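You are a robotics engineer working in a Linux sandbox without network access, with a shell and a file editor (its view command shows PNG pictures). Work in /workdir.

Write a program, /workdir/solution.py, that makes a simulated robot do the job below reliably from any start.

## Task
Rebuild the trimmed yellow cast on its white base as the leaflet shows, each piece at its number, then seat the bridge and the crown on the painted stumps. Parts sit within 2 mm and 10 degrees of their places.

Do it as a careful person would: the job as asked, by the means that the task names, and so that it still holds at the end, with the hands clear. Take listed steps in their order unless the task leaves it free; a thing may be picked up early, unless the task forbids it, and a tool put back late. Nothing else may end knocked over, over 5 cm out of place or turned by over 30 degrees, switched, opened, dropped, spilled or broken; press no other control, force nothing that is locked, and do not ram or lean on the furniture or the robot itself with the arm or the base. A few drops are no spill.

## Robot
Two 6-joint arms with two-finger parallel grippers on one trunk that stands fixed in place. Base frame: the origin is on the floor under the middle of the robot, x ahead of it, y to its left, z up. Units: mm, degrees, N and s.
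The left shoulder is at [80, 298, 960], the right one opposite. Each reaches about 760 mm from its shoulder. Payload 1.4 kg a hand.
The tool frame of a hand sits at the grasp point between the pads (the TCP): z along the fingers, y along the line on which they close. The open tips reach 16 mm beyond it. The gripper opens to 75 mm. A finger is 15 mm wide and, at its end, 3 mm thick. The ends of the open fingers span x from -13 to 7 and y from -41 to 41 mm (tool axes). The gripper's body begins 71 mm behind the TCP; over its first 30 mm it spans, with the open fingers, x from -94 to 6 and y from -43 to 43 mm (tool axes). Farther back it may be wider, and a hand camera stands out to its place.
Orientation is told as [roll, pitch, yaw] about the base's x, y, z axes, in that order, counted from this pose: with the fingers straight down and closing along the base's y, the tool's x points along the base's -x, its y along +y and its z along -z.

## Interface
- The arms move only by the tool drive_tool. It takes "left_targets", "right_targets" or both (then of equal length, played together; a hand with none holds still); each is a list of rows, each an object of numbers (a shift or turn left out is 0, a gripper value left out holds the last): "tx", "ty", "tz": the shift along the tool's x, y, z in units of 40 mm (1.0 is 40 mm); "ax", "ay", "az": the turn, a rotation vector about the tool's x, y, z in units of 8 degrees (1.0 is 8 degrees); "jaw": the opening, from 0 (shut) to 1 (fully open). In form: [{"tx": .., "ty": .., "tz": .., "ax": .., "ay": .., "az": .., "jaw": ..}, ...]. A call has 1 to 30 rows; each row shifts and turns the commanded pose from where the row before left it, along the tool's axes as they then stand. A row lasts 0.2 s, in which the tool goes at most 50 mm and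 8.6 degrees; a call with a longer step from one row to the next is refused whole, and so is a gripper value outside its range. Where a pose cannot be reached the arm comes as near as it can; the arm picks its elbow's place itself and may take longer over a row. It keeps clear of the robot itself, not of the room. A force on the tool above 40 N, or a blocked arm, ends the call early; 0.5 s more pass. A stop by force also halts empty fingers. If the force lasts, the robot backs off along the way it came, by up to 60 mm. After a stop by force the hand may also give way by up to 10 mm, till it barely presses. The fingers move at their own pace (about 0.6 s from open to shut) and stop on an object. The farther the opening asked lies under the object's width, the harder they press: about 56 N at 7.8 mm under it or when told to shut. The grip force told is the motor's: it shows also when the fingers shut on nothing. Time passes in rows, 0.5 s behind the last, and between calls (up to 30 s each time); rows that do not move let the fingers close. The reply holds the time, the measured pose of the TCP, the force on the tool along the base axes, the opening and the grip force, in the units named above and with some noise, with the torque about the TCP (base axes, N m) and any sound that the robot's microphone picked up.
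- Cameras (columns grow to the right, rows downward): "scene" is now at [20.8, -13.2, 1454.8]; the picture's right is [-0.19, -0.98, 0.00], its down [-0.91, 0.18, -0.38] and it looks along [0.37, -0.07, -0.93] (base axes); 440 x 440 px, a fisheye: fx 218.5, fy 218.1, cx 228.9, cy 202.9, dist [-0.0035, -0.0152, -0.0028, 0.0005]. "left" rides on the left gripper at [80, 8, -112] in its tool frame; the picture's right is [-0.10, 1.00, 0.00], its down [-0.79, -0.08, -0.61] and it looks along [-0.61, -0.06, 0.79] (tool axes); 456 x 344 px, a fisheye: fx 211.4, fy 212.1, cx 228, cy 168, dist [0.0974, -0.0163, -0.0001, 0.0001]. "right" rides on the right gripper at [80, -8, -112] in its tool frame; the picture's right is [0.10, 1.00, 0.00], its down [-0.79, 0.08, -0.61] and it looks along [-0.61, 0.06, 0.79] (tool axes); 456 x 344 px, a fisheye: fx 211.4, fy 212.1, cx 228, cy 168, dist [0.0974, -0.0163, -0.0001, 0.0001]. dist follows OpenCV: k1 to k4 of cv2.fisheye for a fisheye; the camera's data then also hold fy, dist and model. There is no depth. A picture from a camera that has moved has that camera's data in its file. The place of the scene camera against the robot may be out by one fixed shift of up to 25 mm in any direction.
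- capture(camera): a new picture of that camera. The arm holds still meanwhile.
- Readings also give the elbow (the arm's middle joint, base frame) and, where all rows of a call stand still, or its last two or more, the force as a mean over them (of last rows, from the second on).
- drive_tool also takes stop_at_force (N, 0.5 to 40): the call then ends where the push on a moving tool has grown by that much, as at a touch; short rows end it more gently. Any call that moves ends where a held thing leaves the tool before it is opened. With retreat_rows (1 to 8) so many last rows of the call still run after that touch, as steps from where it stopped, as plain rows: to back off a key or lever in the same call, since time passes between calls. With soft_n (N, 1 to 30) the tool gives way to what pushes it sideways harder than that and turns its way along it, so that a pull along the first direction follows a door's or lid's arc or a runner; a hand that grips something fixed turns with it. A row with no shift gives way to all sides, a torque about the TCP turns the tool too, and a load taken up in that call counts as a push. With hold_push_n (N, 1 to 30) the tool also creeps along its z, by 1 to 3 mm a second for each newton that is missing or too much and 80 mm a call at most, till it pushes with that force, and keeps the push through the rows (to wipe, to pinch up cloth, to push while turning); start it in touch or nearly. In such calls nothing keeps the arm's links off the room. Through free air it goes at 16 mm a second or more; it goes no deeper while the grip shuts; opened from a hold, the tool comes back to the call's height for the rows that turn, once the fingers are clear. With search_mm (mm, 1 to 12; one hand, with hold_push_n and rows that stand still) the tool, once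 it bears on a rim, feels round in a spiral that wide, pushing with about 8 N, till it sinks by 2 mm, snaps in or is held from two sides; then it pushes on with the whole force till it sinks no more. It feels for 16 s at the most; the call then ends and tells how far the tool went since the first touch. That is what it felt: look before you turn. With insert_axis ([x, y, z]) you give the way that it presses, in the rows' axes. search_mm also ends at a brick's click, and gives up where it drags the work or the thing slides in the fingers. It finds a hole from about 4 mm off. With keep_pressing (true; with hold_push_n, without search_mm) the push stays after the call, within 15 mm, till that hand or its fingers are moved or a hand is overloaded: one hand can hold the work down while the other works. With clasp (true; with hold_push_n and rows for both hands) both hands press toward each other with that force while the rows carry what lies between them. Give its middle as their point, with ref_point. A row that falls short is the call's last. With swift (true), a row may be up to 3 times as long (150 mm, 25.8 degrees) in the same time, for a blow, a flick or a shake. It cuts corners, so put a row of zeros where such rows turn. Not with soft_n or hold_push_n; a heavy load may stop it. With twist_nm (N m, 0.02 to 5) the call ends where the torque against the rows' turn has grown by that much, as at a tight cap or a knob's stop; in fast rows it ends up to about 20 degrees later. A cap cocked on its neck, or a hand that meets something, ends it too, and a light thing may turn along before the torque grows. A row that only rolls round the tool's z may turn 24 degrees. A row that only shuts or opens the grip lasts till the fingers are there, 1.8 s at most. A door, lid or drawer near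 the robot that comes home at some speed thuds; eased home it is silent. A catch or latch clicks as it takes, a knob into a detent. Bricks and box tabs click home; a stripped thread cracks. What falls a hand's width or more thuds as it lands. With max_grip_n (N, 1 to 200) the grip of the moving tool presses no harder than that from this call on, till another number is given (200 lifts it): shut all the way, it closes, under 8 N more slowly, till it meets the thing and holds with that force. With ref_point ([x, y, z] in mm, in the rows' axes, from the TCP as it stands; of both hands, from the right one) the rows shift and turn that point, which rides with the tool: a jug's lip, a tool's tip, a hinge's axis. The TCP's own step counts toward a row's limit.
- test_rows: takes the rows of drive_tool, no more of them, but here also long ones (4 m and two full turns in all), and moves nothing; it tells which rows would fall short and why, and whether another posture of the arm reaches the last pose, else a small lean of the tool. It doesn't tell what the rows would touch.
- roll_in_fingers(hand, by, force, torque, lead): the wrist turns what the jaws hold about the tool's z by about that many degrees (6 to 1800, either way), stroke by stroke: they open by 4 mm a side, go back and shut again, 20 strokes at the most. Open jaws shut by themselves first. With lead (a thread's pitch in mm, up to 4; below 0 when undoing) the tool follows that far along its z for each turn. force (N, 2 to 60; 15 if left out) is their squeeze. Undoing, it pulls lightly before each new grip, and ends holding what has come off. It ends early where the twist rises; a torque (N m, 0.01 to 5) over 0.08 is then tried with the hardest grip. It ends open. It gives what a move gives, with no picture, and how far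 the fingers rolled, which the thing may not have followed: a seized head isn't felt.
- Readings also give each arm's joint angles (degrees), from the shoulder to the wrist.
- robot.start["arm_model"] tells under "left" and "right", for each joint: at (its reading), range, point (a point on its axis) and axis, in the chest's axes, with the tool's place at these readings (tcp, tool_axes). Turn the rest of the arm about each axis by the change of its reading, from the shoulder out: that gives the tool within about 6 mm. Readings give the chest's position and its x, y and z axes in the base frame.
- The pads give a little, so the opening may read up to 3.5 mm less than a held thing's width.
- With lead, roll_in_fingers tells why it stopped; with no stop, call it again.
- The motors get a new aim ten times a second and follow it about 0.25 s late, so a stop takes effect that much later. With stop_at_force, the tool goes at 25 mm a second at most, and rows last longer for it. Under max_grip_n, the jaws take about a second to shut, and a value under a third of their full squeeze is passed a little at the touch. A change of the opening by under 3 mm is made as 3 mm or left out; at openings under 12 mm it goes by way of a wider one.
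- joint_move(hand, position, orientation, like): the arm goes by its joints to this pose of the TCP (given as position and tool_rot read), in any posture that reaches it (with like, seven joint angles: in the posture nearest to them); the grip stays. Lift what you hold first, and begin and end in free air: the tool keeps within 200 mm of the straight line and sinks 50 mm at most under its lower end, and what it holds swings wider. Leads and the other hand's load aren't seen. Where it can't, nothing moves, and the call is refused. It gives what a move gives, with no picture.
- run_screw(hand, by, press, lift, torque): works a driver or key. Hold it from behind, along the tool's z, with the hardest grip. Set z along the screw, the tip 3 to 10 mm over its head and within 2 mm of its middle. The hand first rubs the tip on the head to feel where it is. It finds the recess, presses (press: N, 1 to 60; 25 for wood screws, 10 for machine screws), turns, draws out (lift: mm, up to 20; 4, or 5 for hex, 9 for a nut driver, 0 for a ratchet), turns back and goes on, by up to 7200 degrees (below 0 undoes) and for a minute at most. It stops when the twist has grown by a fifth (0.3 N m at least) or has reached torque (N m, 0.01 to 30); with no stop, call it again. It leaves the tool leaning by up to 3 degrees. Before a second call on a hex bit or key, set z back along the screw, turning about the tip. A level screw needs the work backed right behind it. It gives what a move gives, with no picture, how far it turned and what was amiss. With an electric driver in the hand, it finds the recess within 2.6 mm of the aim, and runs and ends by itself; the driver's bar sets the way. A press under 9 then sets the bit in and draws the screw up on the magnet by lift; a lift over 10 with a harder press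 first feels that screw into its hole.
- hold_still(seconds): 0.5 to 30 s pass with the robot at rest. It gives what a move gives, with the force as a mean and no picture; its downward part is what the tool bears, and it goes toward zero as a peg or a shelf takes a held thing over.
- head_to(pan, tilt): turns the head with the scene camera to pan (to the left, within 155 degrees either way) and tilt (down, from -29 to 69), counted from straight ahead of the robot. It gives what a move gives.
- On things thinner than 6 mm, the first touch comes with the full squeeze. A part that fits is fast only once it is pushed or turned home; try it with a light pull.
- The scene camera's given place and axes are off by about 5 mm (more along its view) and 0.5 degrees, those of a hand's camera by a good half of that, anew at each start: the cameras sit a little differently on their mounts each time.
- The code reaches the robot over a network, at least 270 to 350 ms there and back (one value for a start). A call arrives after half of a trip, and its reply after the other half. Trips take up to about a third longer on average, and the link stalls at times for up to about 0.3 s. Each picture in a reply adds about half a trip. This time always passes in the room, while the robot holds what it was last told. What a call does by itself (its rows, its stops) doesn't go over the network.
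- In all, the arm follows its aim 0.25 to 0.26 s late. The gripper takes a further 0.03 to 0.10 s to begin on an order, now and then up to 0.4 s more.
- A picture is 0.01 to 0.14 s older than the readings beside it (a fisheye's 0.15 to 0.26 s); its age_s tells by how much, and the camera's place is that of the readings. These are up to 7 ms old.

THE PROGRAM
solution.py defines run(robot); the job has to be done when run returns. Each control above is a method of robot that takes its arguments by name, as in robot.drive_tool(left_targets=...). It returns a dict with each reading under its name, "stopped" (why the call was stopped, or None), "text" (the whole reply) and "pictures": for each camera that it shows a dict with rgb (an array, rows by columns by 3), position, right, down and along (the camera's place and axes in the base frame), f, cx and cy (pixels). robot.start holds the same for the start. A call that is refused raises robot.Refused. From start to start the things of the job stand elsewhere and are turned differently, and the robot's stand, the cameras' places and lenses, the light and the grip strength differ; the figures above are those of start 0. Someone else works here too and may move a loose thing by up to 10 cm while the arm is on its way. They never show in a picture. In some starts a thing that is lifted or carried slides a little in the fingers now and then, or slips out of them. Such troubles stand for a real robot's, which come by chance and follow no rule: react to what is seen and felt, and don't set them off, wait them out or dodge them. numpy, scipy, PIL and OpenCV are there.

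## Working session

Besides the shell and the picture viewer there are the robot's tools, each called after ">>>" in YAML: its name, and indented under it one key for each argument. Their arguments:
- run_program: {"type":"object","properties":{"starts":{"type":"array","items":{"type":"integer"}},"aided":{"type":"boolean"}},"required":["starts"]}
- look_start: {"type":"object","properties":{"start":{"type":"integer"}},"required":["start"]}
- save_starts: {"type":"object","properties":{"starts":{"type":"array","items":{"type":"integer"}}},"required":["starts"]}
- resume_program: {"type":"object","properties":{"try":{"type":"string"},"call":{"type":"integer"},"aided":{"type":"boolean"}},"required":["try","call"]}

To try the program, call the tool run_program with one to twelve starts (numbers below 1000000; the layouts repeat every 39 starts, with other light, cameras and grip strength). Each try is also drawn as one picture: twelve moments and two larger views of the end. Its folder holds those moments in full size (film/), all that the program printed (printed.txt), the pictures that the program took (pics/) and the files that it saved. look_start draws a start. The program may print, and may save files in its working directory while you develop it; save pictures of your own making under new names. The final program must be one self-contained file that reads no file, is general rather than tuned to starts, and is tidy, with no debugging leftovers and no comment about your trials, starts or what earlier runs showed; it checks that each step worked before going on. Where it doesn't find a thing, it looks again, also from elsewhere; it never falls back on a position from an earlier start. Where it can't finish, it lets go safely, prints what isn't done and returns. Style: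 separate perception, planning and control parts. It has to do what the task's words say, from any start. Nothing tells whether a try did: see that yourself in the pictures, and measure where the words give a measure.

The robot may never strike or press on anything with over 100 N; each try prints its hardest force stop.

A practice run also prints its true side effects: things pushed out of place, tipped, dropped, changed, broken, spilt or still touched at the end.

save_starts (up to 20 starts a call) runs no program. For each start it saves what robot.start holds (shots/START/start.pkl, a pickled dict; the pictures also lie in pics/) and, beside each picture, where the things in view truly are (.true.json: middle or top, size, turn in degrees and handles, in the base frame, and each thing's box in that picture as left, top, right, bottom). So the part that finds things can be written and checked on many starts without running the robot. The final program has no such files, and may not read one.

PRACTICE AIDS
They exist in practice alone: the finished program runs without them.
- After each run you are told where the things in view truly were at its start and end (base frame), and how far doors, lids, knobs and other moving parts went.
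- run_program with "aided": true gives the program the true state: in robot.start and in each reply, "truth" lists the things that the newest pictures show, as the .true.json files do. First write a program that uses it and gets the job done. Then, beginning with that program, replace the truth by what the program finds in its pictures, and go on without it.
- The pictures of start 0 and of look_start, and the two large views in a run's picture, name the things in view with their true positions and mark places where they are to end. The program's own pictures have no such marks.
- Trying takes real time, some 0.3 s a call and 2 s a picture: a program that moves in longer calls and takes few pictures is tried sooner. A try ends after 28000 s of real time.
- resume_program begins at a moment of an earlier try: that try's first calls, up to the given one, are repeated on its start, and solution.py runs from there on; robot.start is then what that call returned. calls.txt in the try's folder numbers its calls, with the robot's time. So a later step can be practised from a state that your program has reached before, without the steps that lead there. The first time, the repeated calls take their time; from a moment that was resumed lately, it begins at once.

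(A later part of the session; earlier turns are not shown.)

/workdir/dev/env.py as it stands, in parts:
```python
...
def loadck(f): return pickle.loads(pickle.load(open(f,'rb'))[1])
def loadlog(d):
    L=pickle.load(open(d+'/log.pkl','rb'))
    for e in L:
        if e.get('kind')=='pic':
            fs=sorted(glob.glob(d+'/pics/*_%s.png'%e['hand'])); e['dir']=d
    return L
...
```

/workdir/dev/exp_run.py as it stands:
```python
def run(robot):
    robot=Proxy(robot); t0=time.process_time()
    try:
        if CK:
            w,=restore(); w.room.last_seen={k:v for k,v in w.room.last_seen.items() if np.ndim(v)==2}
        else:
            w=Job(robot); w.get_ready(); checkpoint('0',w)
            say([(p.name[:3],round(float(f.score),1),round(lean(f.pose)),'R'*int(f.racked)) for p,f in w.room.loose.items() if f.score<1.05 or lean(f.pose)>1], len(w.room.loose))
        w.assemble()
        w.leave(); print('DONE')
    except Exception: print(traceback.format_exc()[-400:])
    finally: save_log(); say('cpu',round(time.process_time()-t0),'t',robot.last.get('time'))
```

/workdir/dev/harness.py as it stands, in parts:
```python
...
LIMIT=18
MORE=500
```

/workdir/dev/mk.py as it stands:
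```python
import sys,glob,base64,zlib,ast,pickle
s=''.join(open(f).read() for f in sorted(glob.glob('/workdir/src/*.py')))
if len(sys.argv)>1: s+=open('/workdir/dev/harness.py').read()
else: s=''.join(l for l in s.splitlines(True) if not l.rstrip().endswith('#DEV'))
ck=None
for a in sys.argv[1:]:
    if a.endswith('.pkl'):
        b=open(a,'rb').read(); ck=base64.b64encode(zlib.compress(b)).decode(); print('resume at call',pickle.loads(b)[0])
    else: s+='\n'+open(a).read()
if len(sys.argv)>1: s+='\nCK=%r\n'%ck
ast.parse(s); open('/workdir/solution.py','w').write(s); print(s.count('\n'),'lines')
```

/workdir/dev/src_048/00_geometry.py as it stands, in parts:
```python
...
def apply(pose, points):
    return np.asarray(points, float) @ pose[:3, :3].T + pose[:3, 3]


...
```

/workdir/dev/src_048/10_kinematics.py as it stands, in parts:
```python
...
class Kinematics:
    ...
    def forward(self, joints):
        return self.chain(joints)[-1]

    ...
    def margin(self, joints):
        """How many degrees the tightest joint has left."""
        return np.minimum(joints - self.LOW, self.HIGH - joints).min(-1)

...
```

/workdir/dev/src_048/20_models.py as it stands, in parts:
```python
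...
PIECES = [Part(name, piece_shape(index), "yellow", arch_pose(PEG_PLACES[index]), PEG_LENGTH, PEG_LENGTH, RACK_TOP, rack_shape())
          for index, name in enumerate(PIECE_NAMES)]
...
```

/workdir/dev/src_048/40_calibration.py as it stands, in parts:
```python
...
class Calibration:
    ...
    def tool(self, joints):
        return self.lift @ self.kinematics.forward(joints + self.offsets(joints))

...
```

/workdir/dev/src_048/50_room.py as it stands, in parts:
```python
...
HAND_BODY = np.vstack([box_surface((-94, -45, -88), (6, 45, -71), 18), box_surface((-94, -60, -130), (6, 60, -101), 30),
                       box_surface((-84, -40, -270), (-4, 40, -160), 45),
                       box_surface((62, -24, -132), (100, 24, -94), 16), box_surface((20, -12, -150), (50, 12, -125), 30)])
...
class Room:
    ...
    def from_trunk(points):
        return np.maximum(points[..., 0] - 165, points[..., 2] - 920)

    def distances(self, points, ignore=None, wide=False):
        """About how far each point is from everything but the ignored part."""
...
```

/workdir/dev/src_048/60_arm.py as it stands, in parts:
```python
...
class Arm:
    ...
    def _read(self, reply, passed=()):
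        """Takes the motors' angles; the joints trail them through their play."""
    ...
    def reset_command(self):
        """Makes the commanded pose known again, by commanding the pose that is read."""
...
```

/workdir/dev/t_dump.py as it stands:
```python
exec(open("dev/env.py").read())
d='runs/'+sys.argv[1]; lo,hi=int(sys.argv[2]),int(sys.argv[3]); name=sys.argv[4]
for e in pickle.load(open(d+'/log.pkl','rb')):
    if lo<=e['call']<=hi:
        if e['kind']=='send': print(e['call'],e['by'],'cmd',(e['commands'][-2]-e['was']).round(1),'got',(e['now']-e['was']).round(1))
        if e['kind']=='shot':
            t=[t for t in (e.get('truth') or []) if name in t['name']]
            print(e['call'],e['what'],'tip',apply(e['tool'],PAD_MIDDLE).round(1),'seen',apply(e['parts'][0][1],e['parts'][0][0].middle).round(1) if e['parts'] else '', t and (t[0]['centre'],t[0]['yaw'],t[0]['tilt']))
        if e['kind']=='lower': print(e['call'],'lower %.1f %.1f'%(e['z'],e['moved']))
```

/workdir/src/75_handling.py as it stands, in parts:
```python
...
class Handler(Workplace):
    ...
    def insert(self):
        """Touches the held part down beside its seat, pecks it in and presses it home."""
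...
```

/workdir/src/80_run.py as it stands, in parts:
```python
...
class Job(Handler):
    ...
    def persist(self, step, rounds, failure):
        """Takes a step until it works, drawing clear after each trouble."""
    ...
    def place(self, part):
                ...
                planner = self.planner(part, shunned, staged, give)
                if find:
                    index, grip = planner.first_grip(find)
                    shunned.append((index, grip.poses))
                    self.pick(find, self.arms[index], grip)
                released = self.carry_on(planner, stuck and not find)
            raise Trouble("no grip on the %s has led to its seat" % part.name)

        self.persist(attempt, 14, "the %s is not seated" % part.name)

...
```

View /workdir/dev/a.png

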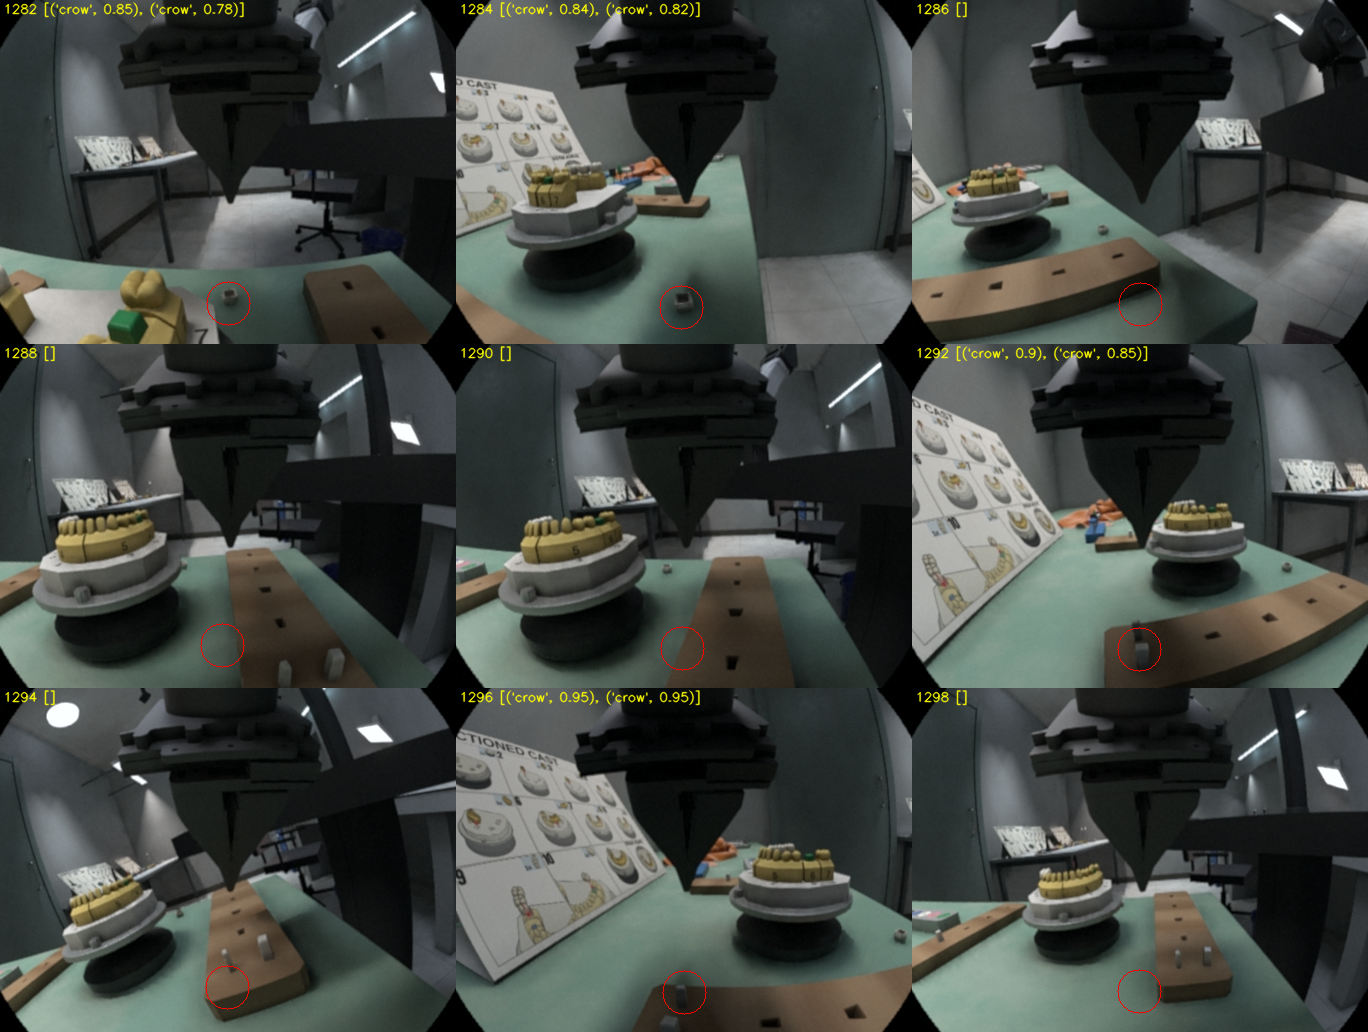

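```bash
cd /workdir && python - <<'E'
import sys; sys.path.insert(0,'dev'); from ed import *
sub('80_run','self.persist(attempt, 14,','self.persist(attempt, 20,')
s=open('dev/exp_run.py').read()
s=s.replace("""if np.ndim(v)==2}
""","""if np.ndim(v)==2}
            w.cast_in_doubt=True
            for a in w.arms:
                was=a.motors; a._read(robot.start)
                if np.abs(was-a.motors).max()>3:
                    a.joints=None; a._read(robot.start); a.command=a.kinematics.forward(a.motors); a.reset_command(); a.jaw=a.opening/75
                    if np.abs(a.motors-w.PARKED).max()>10: w.active=a
""")
open('dev/exp_run.py','w').write(s)
E
python dev/mk.py dev/exp_run.py runs/048_start20/ck_7.pkl
```

```text
resume at call 463
3196 lines
```

>>> resume_program:
  try: "048_start20"
  call: 463
  aided: true

```text
start 20: the program ran to its end; ended at 1802 s after 312 calls; force stops 0; side effects: none; picture: runs/051_start20/film.png
truly, at the start (base frame, mm): white cast base middle [389.0, 74.0, 767.0], turned 124.0 degrees; red die middle [532.0, 165.0, 754.0], turned 64.0 degrees; gap piece middle [427.0, 199.0, 751.0], turned -9.0 degrees; blue die middle [503.0, 140.0, 754.0], turned -61.0 degrees; short front piece middle [341.0, 195.0, 760.0], turned -43.0 degrees; long front piece middle [512.0, -141.0, 755.0], turned 104.0 degrees; green die middle [464.0, 158.0, 754.0], turned -116.0 degrees; molar piece middle [445.0, -97.0, 745.0], turned -59.0 degrees; porcelain bridge middle [392.0, 251.0, 766.0], turned -43.0 degrees; wooden die rack middle [340.0, 195.0, 753.0], turned -43.0 degrees; wooden die rack middle [508.0, 35.0, 753.0], turned -50.0 degrees; bur stand middle [568.0, -94.0, 751.0], turned -45.0 degrees
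truly, at the end (base frame, mm): white cast base middle [389.0, 74.0, 767.0], turned 123.0 degrees; red die middle [392.0, 46.0, 798.0], turned 39.0 degrees; gap piece middle [400.0, 53.0, 795.0], turned 48.0 degrees; blue die middle [406.0, 60.0, 798.0], turned 57.0 degrees; short front piece middle [411.0, 75.0, 799.0], turned 88.0 degrees; long front piece middle [395.0, 94.0, 799.0], turned 166.0 degrees; green die middle [373.0, 93.0, 798.0], turned -161.0 degrees; molar piece middle [364.0, 89.0, 799.0], turned -152.0 degrees; porcelain bridge middle [398.0, 53.0, 812.0], turned 47.0 degrees; porcelain crown middle [373.0, 93.0, 812.0], turned -161.0 degrees
Trouble: the blue die is not where it was
DONE
```

```bash
cd /workdir && python dev/t_tr.py 051_start20 463 2000 blue | cut -c1-170 | grep -v "true" | head -24; python dev/mk.py dev/exp_run.py runs/048_start21/ck_0.pkl
```

```text
466 review blue 9.2 0.77
468 check [9.2 1.1 1.2 -0.7] 0.64
471 check [5.7 -4.6 0.8 -1.6] 0.74
486 check [10.3 1. 0.1 3.8] 0.64
489 check [3.2 -1.3 -1.3 0.8] 0.78
504 check [9.6 -0.1 0.9 4.2] 0.63
507 check [-0.2 0.4 0.6 0.6] 0.72
517     exam l90 [ 1.  -0.1] 1.27
548 pick blue die left tilt -45 T off 2.8 tries 8 [0.8 -0.6 -1.7] w 14.0 13.4 12.9 F 22.1 sc 1.15 sank [0.1 -0.1 0.1]
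558 put 0 [0. 0.] 1 [3.7 1.6 6.9 0. 0. 0.1] 0.8
564 TROUBLE the blue die is not where it was
590     exam l0 [0. 0.] 1.34
602 pick blue die left tilt -15 off 1.0 tries 0 [0. 1.1 -0.1] w 14.0 13.4 13.0 F 22.5 sc 1.27 sank [-0.2 -0.2 0.3]
622 in [-0. -2.6 11.1] [-0.5 0.6 5.8] P[-0.2 0.4 4.4] P[0. 0.8 3.8] P[-0.1 0.3 3.5] aim [-0.1 -0.1 10.] h 3.3 [1.2 0.2 -0.5]
630 CK 3
630 check [-0.3 -0. -0.3 0.3] 1.36
649 pick bridge left tilt 0 off 1.0 tries 0 [-0. -0.5 0.5] w 10.3 10.2 9.8 F 21.8 sc 1.24 sank [-0.1 0. -0.]
669 in [0.6 -2.8 4.2] [0. 0.7 -0.4] P[-0.3 0.4 -0.2] P[-1.2 0.4 -0.1] aim [-0.1 0.1 4.4] h -0.0 [-0. -0.2 -0.3]
677 CK 8
677 check [0.5 -0.1 1.6 1.] 1.21
702 pick crown left tilt 14 off 2.4 tries 6 [0.2 0.1 1.2] w 9.7 8.6 8.6 F 23.3 sc 1.13 sank [0.8 -0.7 0.1]
713 put 0 [0. 0.] 1 [1.6 -1.3 2.6 -0.3 -0. 0.6] 0.7
741 pick crown left tilt -16 off 1.6 tries 1 [2. -0.8 0.9] w 10.3 9.3 9.0 F 21.0 sc 1.21 sank [0.9 -0.3 -0.1]
759 in [0.3 -2.4 6.8] [2. -0.8 3.6] P[1.8 -0.5 2.1] P[1.9 -0.3 1.9] aim [1.7 -0.1 6.2] h 0.1 [0.3 -0.7 -0.6]
resume at call 140
3196 lines
```

>>> resume_program:
  try: "048_start21"
  call: 140
  aided: true

```text
start 21: the program ran to its end; ended at 1466 s after 501 calls; force stops 0; side effects: dc piece5 is still touched; picture: runs/052_start21/film.png
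truly, at the start (base frame, mm): white cast base middle [472.0, -129.0, 767.0], turned 148.0 degrees; gap piece middle [529.0, -19.0, 751.0], turned 178.0 degrees; blue die middle [393.0, -301.0, 754.0], turned 80.0 degrees; short front piece middle [248.0, -94.0, 755.0], turned 64.0 degrees; long front piece middle [374.0, -175.0, 755.0], turned -15.0 degrees; green die middle [630.0, -289.0, 754.0], turned 34.0 degrees; molar piece middle [535.0, -244.0, 760.0], turned -49.0 degrees; porcelain bridge middle [436.0, -13.0, 766.0], turned -44.0 degrees; wooden die rack middle [384.0, -69.0, 753.0], turned -44.0 degrees; wooden die rack middle [535.0, -244.0, 753.0], turned -49.0 degrees; bur stand middle [603.0, -342.0, 751.0], turned -45.0 degrees; black sanding drum middle [669.0, -237.0, 767.0], turned -45.0 degrees; white felt wheel middle [707.0, -276.0, 763.0], turned -45.0 degrees
truly, at the end (base frame, mm): white cast base middle [550.0, -117.0, 767.0], turned 146.0 degrees; red die middle [564.0, -142.0, 798.0], turned 61.0 degrees; gap piece middle [569.0, -133.0, 795.0], turned 69.0 degrees; blue die middle [571.0, -124.0, 798.0], turned 78.0 degrees; short front piece middle [569.0, -108.0, 799.0], turned 112.0 degrees; long front piece middle [410.0, -166.0, 756.0], turned -38.0 degrees; green die middle [630.0, -289.0, 754.0], turned 34.0 degrees; molar piece middle [537.0, -243.0, 760.0], turned -49.0 degrees; porcelain bridge middle [436.0, -13.0, 766.0], turned -44.0 degrees; porcelain crown middle [566.0, -218.0, 766.0], turned -49.0 degrees; wooden die rack middle [384.0, -69.0, 753.0], turned -44.0 degrees; wooden die rack middle [537.0, -243.0, 753.0], turned -49.0 degrees; blue polishing lens middle [650.0, -218.0, 764.0], turned -45.0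 degrees; bur stand middle [603.0, -342.0, 751.0], turned -45.0 degrees; black sanding drum middle [669.0, -237.0, 767.0], turned -45.0 degrees; green polishing cone middle [688.0, -256.0, 770.0], turned -45.0 degrees
Trouble: the right arm was stopped: stopped in row 7 (right hand): the held thing left the tool; the commanded pose is now the measured one
(self.command)] * rows, **options)
    ~~~~~~~~~^^^^^^^^^^^^^^^^^^^^^^^^^^^^^^^^^^^^^^^^^^^^^^^^^^^^^^^^^
  File "solution.py", line 2129, in send
    reply = self.robot.drive_tool(**{self.hand + "_targets": rows}, **options)
  File "solution.py", line 3151, in call
    if self.n>self.cap: raise RuntimeError('call cap')
                        ^^^^^^^^^^^^^^^^^^^^^^^^^^^^^^
RuntimeError: call cap
```

```bash
cd /workdir; python dev/t_tr.py 052_start21 140 2000 long | cut -c1-150 | head -70
```

```text
142     true [ 374 -175  755] t0 y-15
157 pick red die right R tilt -28 T off None tries 3 [-0.1 -0.2 -1.6] w 14.6 13.6 12.9 F 22.4 sc 0.97 sank [0.1 0.1 0.4]
167 put 49 [0.8 0.1] 1 [-1. 0.7 1.4 0.1 0.6 -0.4] -0.6
197     true [ 374 -175  755] t0 y-15
208 pick red die right tilt 0 off 2.0 tries 1 [-0.7 0.5 0.5] w 14.0 13.8 13.3 F 24.2 sc 1.17 sank [-0. -0.1 0.5]
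218 put 90 [1. -0.] 1 [-0.7 0.3 3.8 0. 0. 0.] 0.3
224     true [ 374 -175  755] t0 y-15
227     true [ 374 -175  755] t0 y-15
242 pick red die right tilt -46 off 2.0 tries 2 [-0. -0.9 -0.3] w 14.0 13.6 12.9 F 22.2 sc 1.04 sank [-0. -0. 0.2]
252 put 0 [0. 0.] 1 [0.3 1.8 4.7 0.3 -0.5 -0.] 0.9
258     true [ 374 -175  755] t0 y-15
261     true [ 374 -175  755] t0 y-15
274 pick red die right tilt -23 off 5.2 tries 2 [-1.4 0.2 0.2] w 9.9 8.8 8.8 F 25.5 sc 1.44 sank [0.8 0.7 0.5]
292 in [1.1 -4. 10.3] [-0.6 1. 5.2] P[-0.5 0.2 0.4] P[-0.6 0.1 0.4] aim [-0.1 0.7 10.4] h -0.1 [1.3 0.7 -1.8]
299 CK 1
299 check [0.2 -0.8 -1. -0.5] 1.3
303     true [ 374 -175  755] t0 y-15
316 pick gap piece left tilt -23 off 0.6 tries 2 [0.1 -0.3 -1.2] w 14.0 13.8 13.3 F 24.3 sc 1.35 sank [0.9 -0.6 1.1]
319 slid [-3.4 -0.7 -1. 0.3 0.7 0.3]
328 put 0 [0. 0.] 2 [1.5 -2.1 -0. -0.4 -0.2 0.1] 1.1
334     true [ 374 -175  755] t0 y-15
338     true [ 374 -175  755] t0 y-15
349 pick gap piece right tilt -23 off 2.3 tries 1 [0.1 -0.1 0.6] w 14.0 13.4 12.9 F 25.0 sc 1.35 sank [-0.4 -0.2 0.6]
367 in [2.6 -2.8 10.2] [-0.5 0.5 5.8] P[-0.3 0.4 0.2] P[-0.8 0.3 0.1] aim [-0.7 -0.1 10.3] h -0.2 [1. 0.1 -0.]
374 CK 2
374 check [-0.1 1. 0.4 0.3] 1.37
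377     true [ 374 -175  755] t0 y-15
386 pick blue die right tilt -30 off -0.0 tries 0 [-0.1 -0. 0.7] w 14.0 13.8 13.1 F 21.6 sc 1.02 sank [0.1 -0. 0.2]
406 in [2.4 -2.8 9.4] [0.6 0.4 4.] P[1.2 0. -0.3] P[1.4 -0.3 -0.2] aim [-0.3 -0.1 9.7] h 0.1 [-0.9 -0.4 0.2]
413 CK 3
413 check [0.1 -0.1 0.3 -0.3] 0.99
417     true [ 374 -175  755] t0 y-15
438 pick short front piece left tilt -44 off 6.3 tries 4 [0.2 -0.8 0.3] w 14.8 14.6 14.3 F 23.9 sc 1.32 sank [-0.1 0.1 -0.2]
456 in [3.4 -4.1 10.] [1.3 -0.7 8.2] P[0.8 -0.2 2.4] P[0.7 -0.3 2.3] aim [1.1 0.1 10.1] h 2.1 [-0.5 -0.4 -2.5]
463 CK 4
463 check [0.4 0.1 0.6 0.4] 1.33
467     true [ 374 -175  755] t0 y-15 | sight [ 375 -175  756] l0 1.11
478 pick long front piece right tilt 0 off 1.5 tries 1 [0.2 0.2 -0.5] w 17.0 17.2 16.7 F 22.0 sc 1.26 sank [-0.2 -0.1 0.]
488 put 2 [0. -0.] 1 [3.1 1.1 2.6 0. -0.3 0.1] -0.9
494     true [ 413 -171  756] t0 y-78 | sight [ 414 -170  757] l0 1.07
498     true [ 413 -171  756] t0 y-78 | sight [ 414 -171  755] l0 1.24
507 pick long front piece right tilt -15 off 1.4 tries 0 [0.4 0.1 -0.9] w 15.2 15.0 14.6 F 22.8 sc 1.36 sank [0.1 0. 0.4]
510 TROUBLE the right arm was stopped: stopped in row 7 (right hand): the held
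528     exam l90 [-0. -1.] 1.31
531     true [ 450 -168  749] t90 y-68 | sight [ 453 -168  747] l90 1.20
542 pick long front piece right R tilt 2 off 2.2 tries 1 [-0.2 -0.4 0.4] w 38.9 37.7 37.2 F 22.8 sc 1.33 sank [-0.1 -0. 0.3]
552 put 47 [-0.1 -0.7] 1 [2.9 2.3 1.1 0.1 -0.5 -0.] -0.4
573     exam l90 [-0. -1.] 1.28
576     true [ 456 -205  749] t90 y-78 | sight [ 460 -206  748] l89 1.28
587 pick long front piece right R tilt 28 off 4.4 tries 1 [-0.5 0.5 0.7] w 30.9 30.8 30.3 F 22.6 sc 1.23 sank [0. 0. 0.6]
597 put 87 [-1. -0.3] 1 [0.7 0.1 -0.6 0.1 -0.2 0.1] -0.3
618     exam l90 [-0.9 -0.4] 1.35
621     true [ 447 -211  755] t90 y-159 | sight [ 448 -210  754] l89 1.09
630 pick long front piece right tilt 0 off 1.6 tries 0 [-0.8 0.5 0.3] w 17.9 17.7 16.2 F 21.4 sc 1.14 sank [-2.3 -0.3 2.7]
633 slid [0.5 2.2 -5. -4.3 -0.4 -2.5]
636     true [ 407 -169  776] t39 y-43 | held [ 409 -168  782] l37 1.05
640 put 38 [-0.6 -0.3] 1 [0.7 0.5 7.8 -0.3 -0.1 -0.] 0.1
641 cpu 96 t 1466.1
```

```bash
cd /workdir && sed -i 's/^MORE=500/MORE=900/' dev/harness.py && python dev/mk.py dev/exp_run.py runs/052_start21/ck_4.pkl; sed -n 150,160p runs/052_start21/calls.txt | head -3; grep -n "" runs/052_start21/calls.txt | sed -n '1p;$p'
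```

```text
resume at call 463
3196 lines
150 419.8 s drive_tool
151 420.1 s capture
152 422.1 s drive_tool
1:1 0.9 s joint_move
641:641 1466.1 s drive_tool
```

>>> resume_program:
  try: "052_start21"
  call: 618
  aided: true

```text
start 21: the program ran to its end; ended at 3668 s after 901 calls; force stops 0; side effects: none; picture: runs/053_start21/film.png
truly, at the start (base frame, mm): white cast base middle [472.0, -129.0, 767.0], turned 148.0 degrees; gap piece middle [529.0, -19.0, 751.0], turned 178.0 degrees; blue die middle [393.0, -301.0, 754.0], turned 80.0 degrees; short front piece middle [248.0, -94.0, 755.0], turned 64.0 degrees; long front piece middle [374.0, -175.0, 755.0], turned -15.0 degrees; green die middle [630.0, -289.0, 754.0], turned 34.0 degrees; molar piece middle [535.0, -244.0, 760.0], turned -49.0 degrees; porcelain bridge middle [436.0, -13.0, 766.0], turned -44.0 degrees; wooden die rack middle [384.0, -69.0, 753.0], turned -44.0 degrees; wooden die rack middle [535.0, -244.0, 753.0], turned -49.0 degrees; bur stand middle [603.0, -342.0, 751.0], turned -45.0 degrees; black sanding drum middle [669.0, -237.0, 767.0], turned -45.0 degrees; white felt wheel middle [707.0, -276.0, 763.0], turned -45.0 degrees
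truly, at the end (base frame, mm): white cast base middle [550.0, -117.0, 767.0], turned 146.0 degrees; red die middle [564.0, -143.0, 798.0], turned 61.0 degrees; gap piece middle [569.0, -133.0, 795.0], turned 69.0 degrees; blue die middle [572.0, -124.0, 798.0], turned 79.0 degrees; short front piece middle [570.0, -108.0, 799.0], turned 110.0 degrees; long front piece middle [354.0, -198.0, 749.0], turned -126.0 degrees; green die middle [630.0, -289.0, 754.0], turned 34.0 degrees; molar piece middle [539.0, -244.0, 760.0], turned -48.0 degrees; porcelain bridge middle [436.0, -13.0, 766.0], turned -44.0 degrees; porcelain crown middle [567.0, -218.0, 766.0], turned -48.0 degrees; wooden die rack middle [384.0, -69.0, 753.0], turned -44.0 degrees; wooden die rack middle [540.0, -244.0, 753.0], turned -48.0 degrees; bur stand middle [603.0, -342.0, 751.0], turned -45.0 degrees; blue polishing lens middle [650.0, -218.0, 764.0], turned -45.0 degrees; black sanding drum middle [669.0, -237.0, 767.0], turned -45.0 degrees; green polishing cone middle [688.0, -256.0, 770.0], turned -45.0 degrees
Trouble: the gap piece is not where it was
Trouble: no grip on the long front piece has led to its seat
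Trouble: the fingers do not get down beside the long front piece
Trouble: the fingers do not get down beside the long front piece
Trouble: the fingers do not get down beside the long front piece
Trouble: the fingers do not get down beside the long front piece
Trouble: the fingers do not get down beside the long front piece
Trouble: the fingers do not get down beside the long front piece
Trouble: the fingers do not get down beside the long front piece
Trouble: the fingers do not get down beside the long front piece
Trouble: the fingers do not get down beside the long front piece
Trouble: the fingers do not get down beside the long front piece
Trouble: the fingers do not get down beside the long front piece
Trouble: the fingers do not get down beside the long front piece
Trouble: the fingers do not get down beside the long front piece
Trouble: the fingers do not get down beside the long front piece
Trouble: the fingers do not get down beside the long front piece
Trouble: the fingers do not get down beside the long front piece
^
  File "solution.py", line 3006, in persist
    self.recover(trouble)
    ~~~~~~~~~~~~^^^^^^^^^
  File "solution.py", line 2981, in recover
    say(); budget() #DEV
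           ~~~~~~^^
  File "solution.py", line 3173, in budget
    if len(TROUBLES)>=LIMIT: raise RuntimeError('too many troubles')
                             ^^^^^^^^^^^^^^^^^^^^^^^^^^^^^^^^^^^^^^^
RuntimeError: too many troubles
```

```bash
cd /workdir && python dev/t_tr.py 053_start21 463 2000 long | cut -c1-130 | head -84
```

```text
467 review gap p 1.2 1.07
469     true [ 477 -239  749] t90 y-102
469 check [1.2 -1.2 -0.8 -2.1] 1.06
471 check [1.2 -0. 0.2 -0.7] 0.56
493     exam l90 [-0. -1.] 0.97
500     true [ 477 -239  749] t90 y-102
513 pick gap piece right tilt -23 off 4.0 tries 1 [0. 0.1 0.8] w 14.0 13.4 12.9 F 24.8 sc 1.25 sank [0. 0. 0.1]
523 put 90 [-1. -0.1] 1 [0.4 -0.3 0.8 0. -0.1 0.1] 0.9
529     true [ 477 -239  749] t90 y-102
532     true [ 477 -239  749] t90 y-102
543 pick gap piece right tilt -45 off 2.3 tries 1 [0.7 0.9 0.3] w 14.0 13.6 12.9 F 23.7 sc 1.20 sank [-0.3 -0.7 -0.5]
554 put 0 [0. 0.] 2 [1.9 0. 4.5 -0. 0.2 0.4] 0.4
560     true [ 477 -239  749] t90 y-102
560 TROUBLE the gap piece is not where it was
581     true [ 477 -239  749] t90 y-102
596 pick gap piece right tilt -48 off 0.5 tries 2 [-0.8 0.2 -0.1] w 11.2 10.9 10.4 F 22.2 sc 1.10 sank [-0.3 0.1 -0.4]
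607 put 0 [0. 0.] 1 [3.8 -0.8 -2.9 -0.1 0. -0.2] -0.1
613     true [ 477 -239  749] t90 y-102
616     true [ 477 -239  749] t90 y-102
625 pick gap piece right tilt -22 off 0.5 tries 0 [1.8 -0.2 -0.5] w 14.0 13.4 12.9 F 24.4 sc 1.33 sank [0.1 0.1 0.1]
651 in [1.1 -4.2 13.8] [0.8 -3.5 13.4] [-1.4 0.5 10.1] [-0.8 0.4 5.] P[-0.5 0.7 3.7] P[-0.8 0.6 3.5] aim [-0.9 0.1 10.2] h 3.1 [0.
658 CK 2
658 check [0.1 0.5 0.3 0.5] 1.42
661     true [ 477 -239  749] t90 y-102 | sight [ 479 -239  748] l90 1.14
672 pick long front piece right R tilt 8 off 1.9 tries 1 [0.1 0.2 -0.1] w 38.9 38.8 38.2 F 22.5 sc 1.12 sank [-0. -0. 0.]
682 put 44 [0. -0.7] 1 [0.1 -0.2 -0.5 -0. -0.1 0.] 0.2
703     exam l90 [-0. -1.] 1.32
706     true [ 456 -210  749] t90 y-68 | sight [ 459 -211  748] l90 1.26
717 pick long front piece right R tilt 29 off 4.1 tries 1 [0.6 -1. -0.4] w 31.0 30.8 30.3 F 22.4 sc 1.26 sank [0.1 0.1 -0.4]
727 put 88 [-1. -0.3] 1 [1.9 0.2 -0.2 -0.1 0. -0.] -0.1
749     exam l90 [-0. -1.] 1.24
752     true [ 460 -201  749] t90 y-156 | sight [ 462 -200  745] l89 1.11
761 pick long front piece right R tilt 21 off 2.7 tries 0 [-0.2 -0.1 0.] w 39.1 40.0 39.4 F 22.5 sc 1.06 sank [0.2 0. 0.3]
771 put 37 [-0.4 -0.4] 1 [6.3 2. -0.4 0. -0.6 0.7] -0.5
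793     exam l90 [-0. -1.] 1.33
796     true [ 459 -202  749] t90 y-81 | sight [ 461 -203  750] l90 1.21
809 pick long front piece right R tilt 1 off 2.4 tries 2 [0.1 -0.2 -0.9] w 38.8 37.9 37.4 F 22.9 sc 1.32 sank [0.8 0.3 0.]
819 put 53 [-0.4 -0.7] 1 [1.2 2.1 -1.4 0.2 -0.4 0.2] 0.2
840     exam l90 [-0. -1.] 1.30
848     true [ 456 -200  749] t90 y-76 | sight [ 460 -203  747] l89 1.17
861 pick long front piece right R tilt -27 off 2.0 tries 0 [-0.3 -0.1 0.1] w 30.9 30.8 30.3 F 22.7 sc 1.34 sank [-0.2 -0.1 0.1]
871 put 87 [-0.9 -0.3] 1 [3. -1.1 4.1 -0.1 -0.1 0.1] -0.2
892     exam l90 [-0. -1.] 1.30
895     true [ 407 -238  749] t90 y-84 | sight [ 410 -238  747] l89 1.26
906 pick long front piece right R tilt 22 off 3.4 tries 1 [0.1 -0.1 -0.4] w 38.9 39.8 39.4 F 22.9 sc 1.26 sank [0.6 0.3 -0.1]
917 put 41 [-0.5 -0.4] 2 [3.3 1.1 0.7 0.1 -0.5 0.2] -0.2
938     exam l90 [-0. -1.] 1.28
941     true [ 455 -201  749] t90 y-94 | sight [ 459 -201  747] l90 1.26
950 pick long front piece right R tilt -34 off 1.4 tries 0 [-0.7 0.1 -0.7] w 38.5 37.4 36.9 F 22.8 sc 1.26 sank [0.7 0.2 0.5]
960 put 158 [0.1 -0.4] 1 [5. 0.1 0.8 0. -0.5 0.] -0.5
965 TROUBLE no grip on the long front piece has led to its seat
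982     exam l90 [-0. -1.] 1.31
985     true [ 354 -198  749] t90 y-126 | sight [ 356 -196  749] l89 1.21
989 TROUBLE the fingers do not get down beside the long front piece
1007     exam l90 [-0. -1.] 1.28
1010     true [ 354 -198  749] t90 y-126 | sight [ 356 -197  748] l89 1.22
1014 TROUBLE the fingers do not get down beside the long front piece
1032     exam l90 [-0. -1.] 1.30
1035     true [ 354 -198  749] t90 y-126 | sight [ 356 -197  748] l89 1.20
1039 TROUBLE the fingers do not get down beside the long front piece
1057     exam l90 [-0. -1.] 1.31
1060     true [ 354 -198  749] t90 y-126 | sight [ 356 -196  748] l90 1.24
1064 TROUBLE the fingers do not get down beside the long front piece
1082     exam l90 [-0. -1.] 1.31
1085     true [ 354 -198  749] t90 y-126 | sight [ 356 -197  748] l89 1.21
1089 TROUBLE the fingers do not get down beside the long front piece
1107     exam l90 [-0. -1.] 1.32
1110     true [ 354 -198  749] t90 y-126 | sight [ 356 -197  749] l89 1.21
1114 TROUBLE the fingers do not get down beside the long front piece
1132     exam l90 [-0. -1.] 1.31
1135     true [ 354 -198  749] t90 y-126 | sight [ 356 -197  748] l89 1.19
1139 TROUBLE the fingers do not get down beside the long front piece
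1157     exam l90 [-0. -1.] 1.32
1160     true [ 354 -198  749] t90 y-126 | sight [ 356 -197  748] l89 1.21
1164 TROUBLE the fingers do not get down beside the long front piece
1182     exam l90 [-0. -1.] 1.31
1185     true [ 354 -198  749] t90 y-126 | sight [ 356 -197  749] l89 1.19
1189 TROUBLE the fingers do not get down beside the long front piece
1207     exam l90 [-0. -1.] 1.30
1210     true [ 354 -198  749] t90 y-126 | sight [ 356 -197  748] l89 1.22
1214 TROUBLE the fingers do not get down beside the long front piece
1232     exam l90 [-0. -1.] 1.35
1235     true [ 354 -198  749] t90 y-126 | sight [ 356 -197  748] l89 1.22
1239 TROUBLE the fingers do not get down beside the long front piece
```

```bash
cd /workdir && python dev/t_dump.py 053_start21 983 990 long | cut -c1-130;  python dev/t_dump.py 053_start21 1058 1065 long | cut -c1-130; python dev/t_dump.py 053_start21 463 500 gap | grep -v glide | cut -c1-130 | head -5; python dev/sv.py 053_start21 983 1140 sight 10 70
```

```text
983 glide cmd [ -7.1  44.8 -69.4 108.1  -3.1  30.5] got [ -7.3  44.6 -69.2 107.7  -3.   30.4]
985 sight tip [ 351.2 -197.   783. ] seen [ 356.2 -196.2  749. ] ([354.0, -198.0, 749.0], -126.0, 90)
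986 glide cmd [ 1.3  1.8  0.8 -2.3 -1.   1.1] got [ 1.   1.2  0.4 -1.5 -0.2  0.8]
987 sight tip [ 348.1 -192.   773.2] seen [ 356.7 -197.5  748.5] ([354.0, -198.0, 749.0], -126.0, 90)
988 glide cmd [-0.4  4.6 -2.6 -2.6  0.1 -0.2] got [-0.3  2.4 -2.5  0.8 -0.1 -0.4]
989 glide cmd [-0.3 -0.3  1.6 -2.2  0.3  0.7] got [-0.1 -0.2  0.3 -0.2 -0.1 -0.1]
989 lower 14.2 -0.1
1058 glide cmd [-25.6  43.9 -84.  137.  -29.2  43.3] got [-25.7  44.5 -84.7 137.3 -29.   43. ]
1060 sight tip [ 352.6 -197.6  781.7] seen [ 356.5 -196.6  748.2] ([354.0, -198.0, 749.0], -126.0, 90)
1061 glide cmd [ 1.4  1.5  1.3 -2.4 -1.   1.1] got [ 1.1  0.5  1.  -2.  -0.4  0.9]
1062 sight tip [ 350.2 -191.9  773.1] seen [ 357.1 -197.2  748.7] ([354.0, -198.0, 749.0], -126.0, 90)
1063 glide cmd [-0.2  4.2 -1.9 -2.9  0.1 -0.1] got [-0.1  2.  -1.8  0.2 -0.  -0.2]
1064 glide cmd [-0.2 -0.1  1.6 -2.   0.1  0.1] got [-0.1 -0.3  0.4 -0.3 -0.1 -0. ]
1064 lower 13.6 -0.0
469 check tip [536.5 -92.9 821. ] seen [ 571.8 -133.6  796.5] []
471 check tip [ 625.  -115.3  850.9] seen [ 571.6 -133.6  796.6] ([513.0, -19.0, 745.0], 118.0, 90)
500 sight tip [513.1 -22.  767.3] seen [514.3 -16.9 746.6] ([513.0, -19.0, 745.0], 118.0, 90)
```

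View /workdir/dev/a.png

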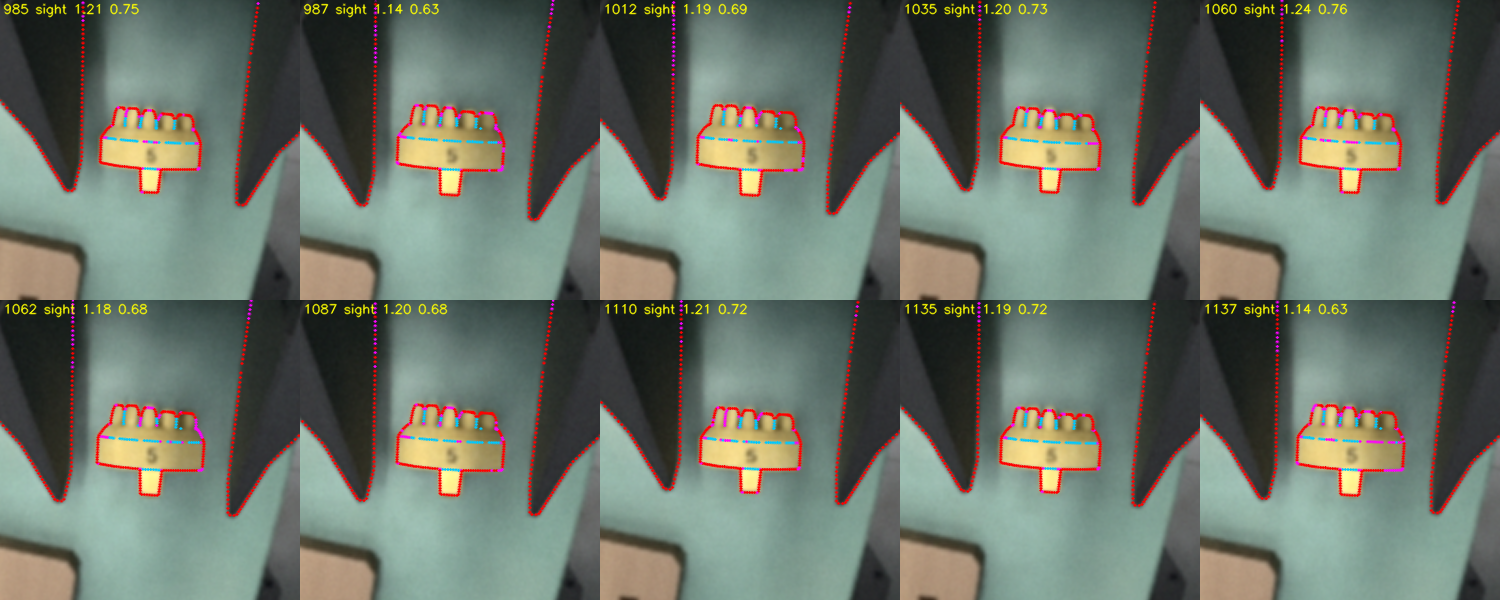

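```bash
cd /workdir && python - <<'E'
exec(open("dev/env.py").read())
L=loadlog('runs/053_start21'); w,=loadck('runs/053_start21/ck_2.pkl'); room=w.room
e=[e for e in L if e['kind']=='send' and e['call']==989][0]; a=[a for a in w.arms if a.hand==e['hand']][0]
T=a.calibration.tool(e['now']); print(e['hand'],e['now'].round(), a.kinematics.margin(e['now']), T.round(2))
P=apply(T,HAND_BODY); d=room.distances(P,PIECES[4],True); k=d.argsort()[:4]; print(np.c_[HAND_BODY[k],P[k],d[k]].round())
k=P[:,2].argsort()[:3]; print(np.c_[HAND_BODY[k],P[k]].round())
print(room.from_trunk(P).min())
E
ls runs/053_start21/film; sed -n '989p' runs/053_start21/calls.txt; grep -n "LIMITS\|RANGE" src/10_kinematics.py | head
```

```text
right [ 4. 66. 75. 79. 68. 35.] 6.275801152007162 [[  -0.54    0.59   -0.6   358.56]
 [   0.45    0.8     0.39 -197.27]
 [   0.71   -0.06   -0.7   774.21]
 [   0.      0.      0.      1.  ]]
[[ -94.   45.  -88.  489. -238.  766.   12.]
 [ -94.   27.  -88.  478. -252.  768.   13.]
 [ -94.    9.  -88.  467. -267.  769.   14.]
 [ -94.   45.  -71.  478. -231.  755.   15.]]
[[ -94.   45.  -71.  478. -231.  755.]
 [ -94.   27.  -71.  468. -246.  756.]
 [ -94.    9.  -71.  457. -260.  757.]]
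181.4789660815149
00_397s.png
01_494s.png
02_621s.png
03_739s.png
04_912s.png
05_1128s.png
06_1390s.png
07_1714s.png
08_2109s.png
09_2463s.png
10_3030s.png
11_3668s.png
989 2262.2 s drive_tool
```

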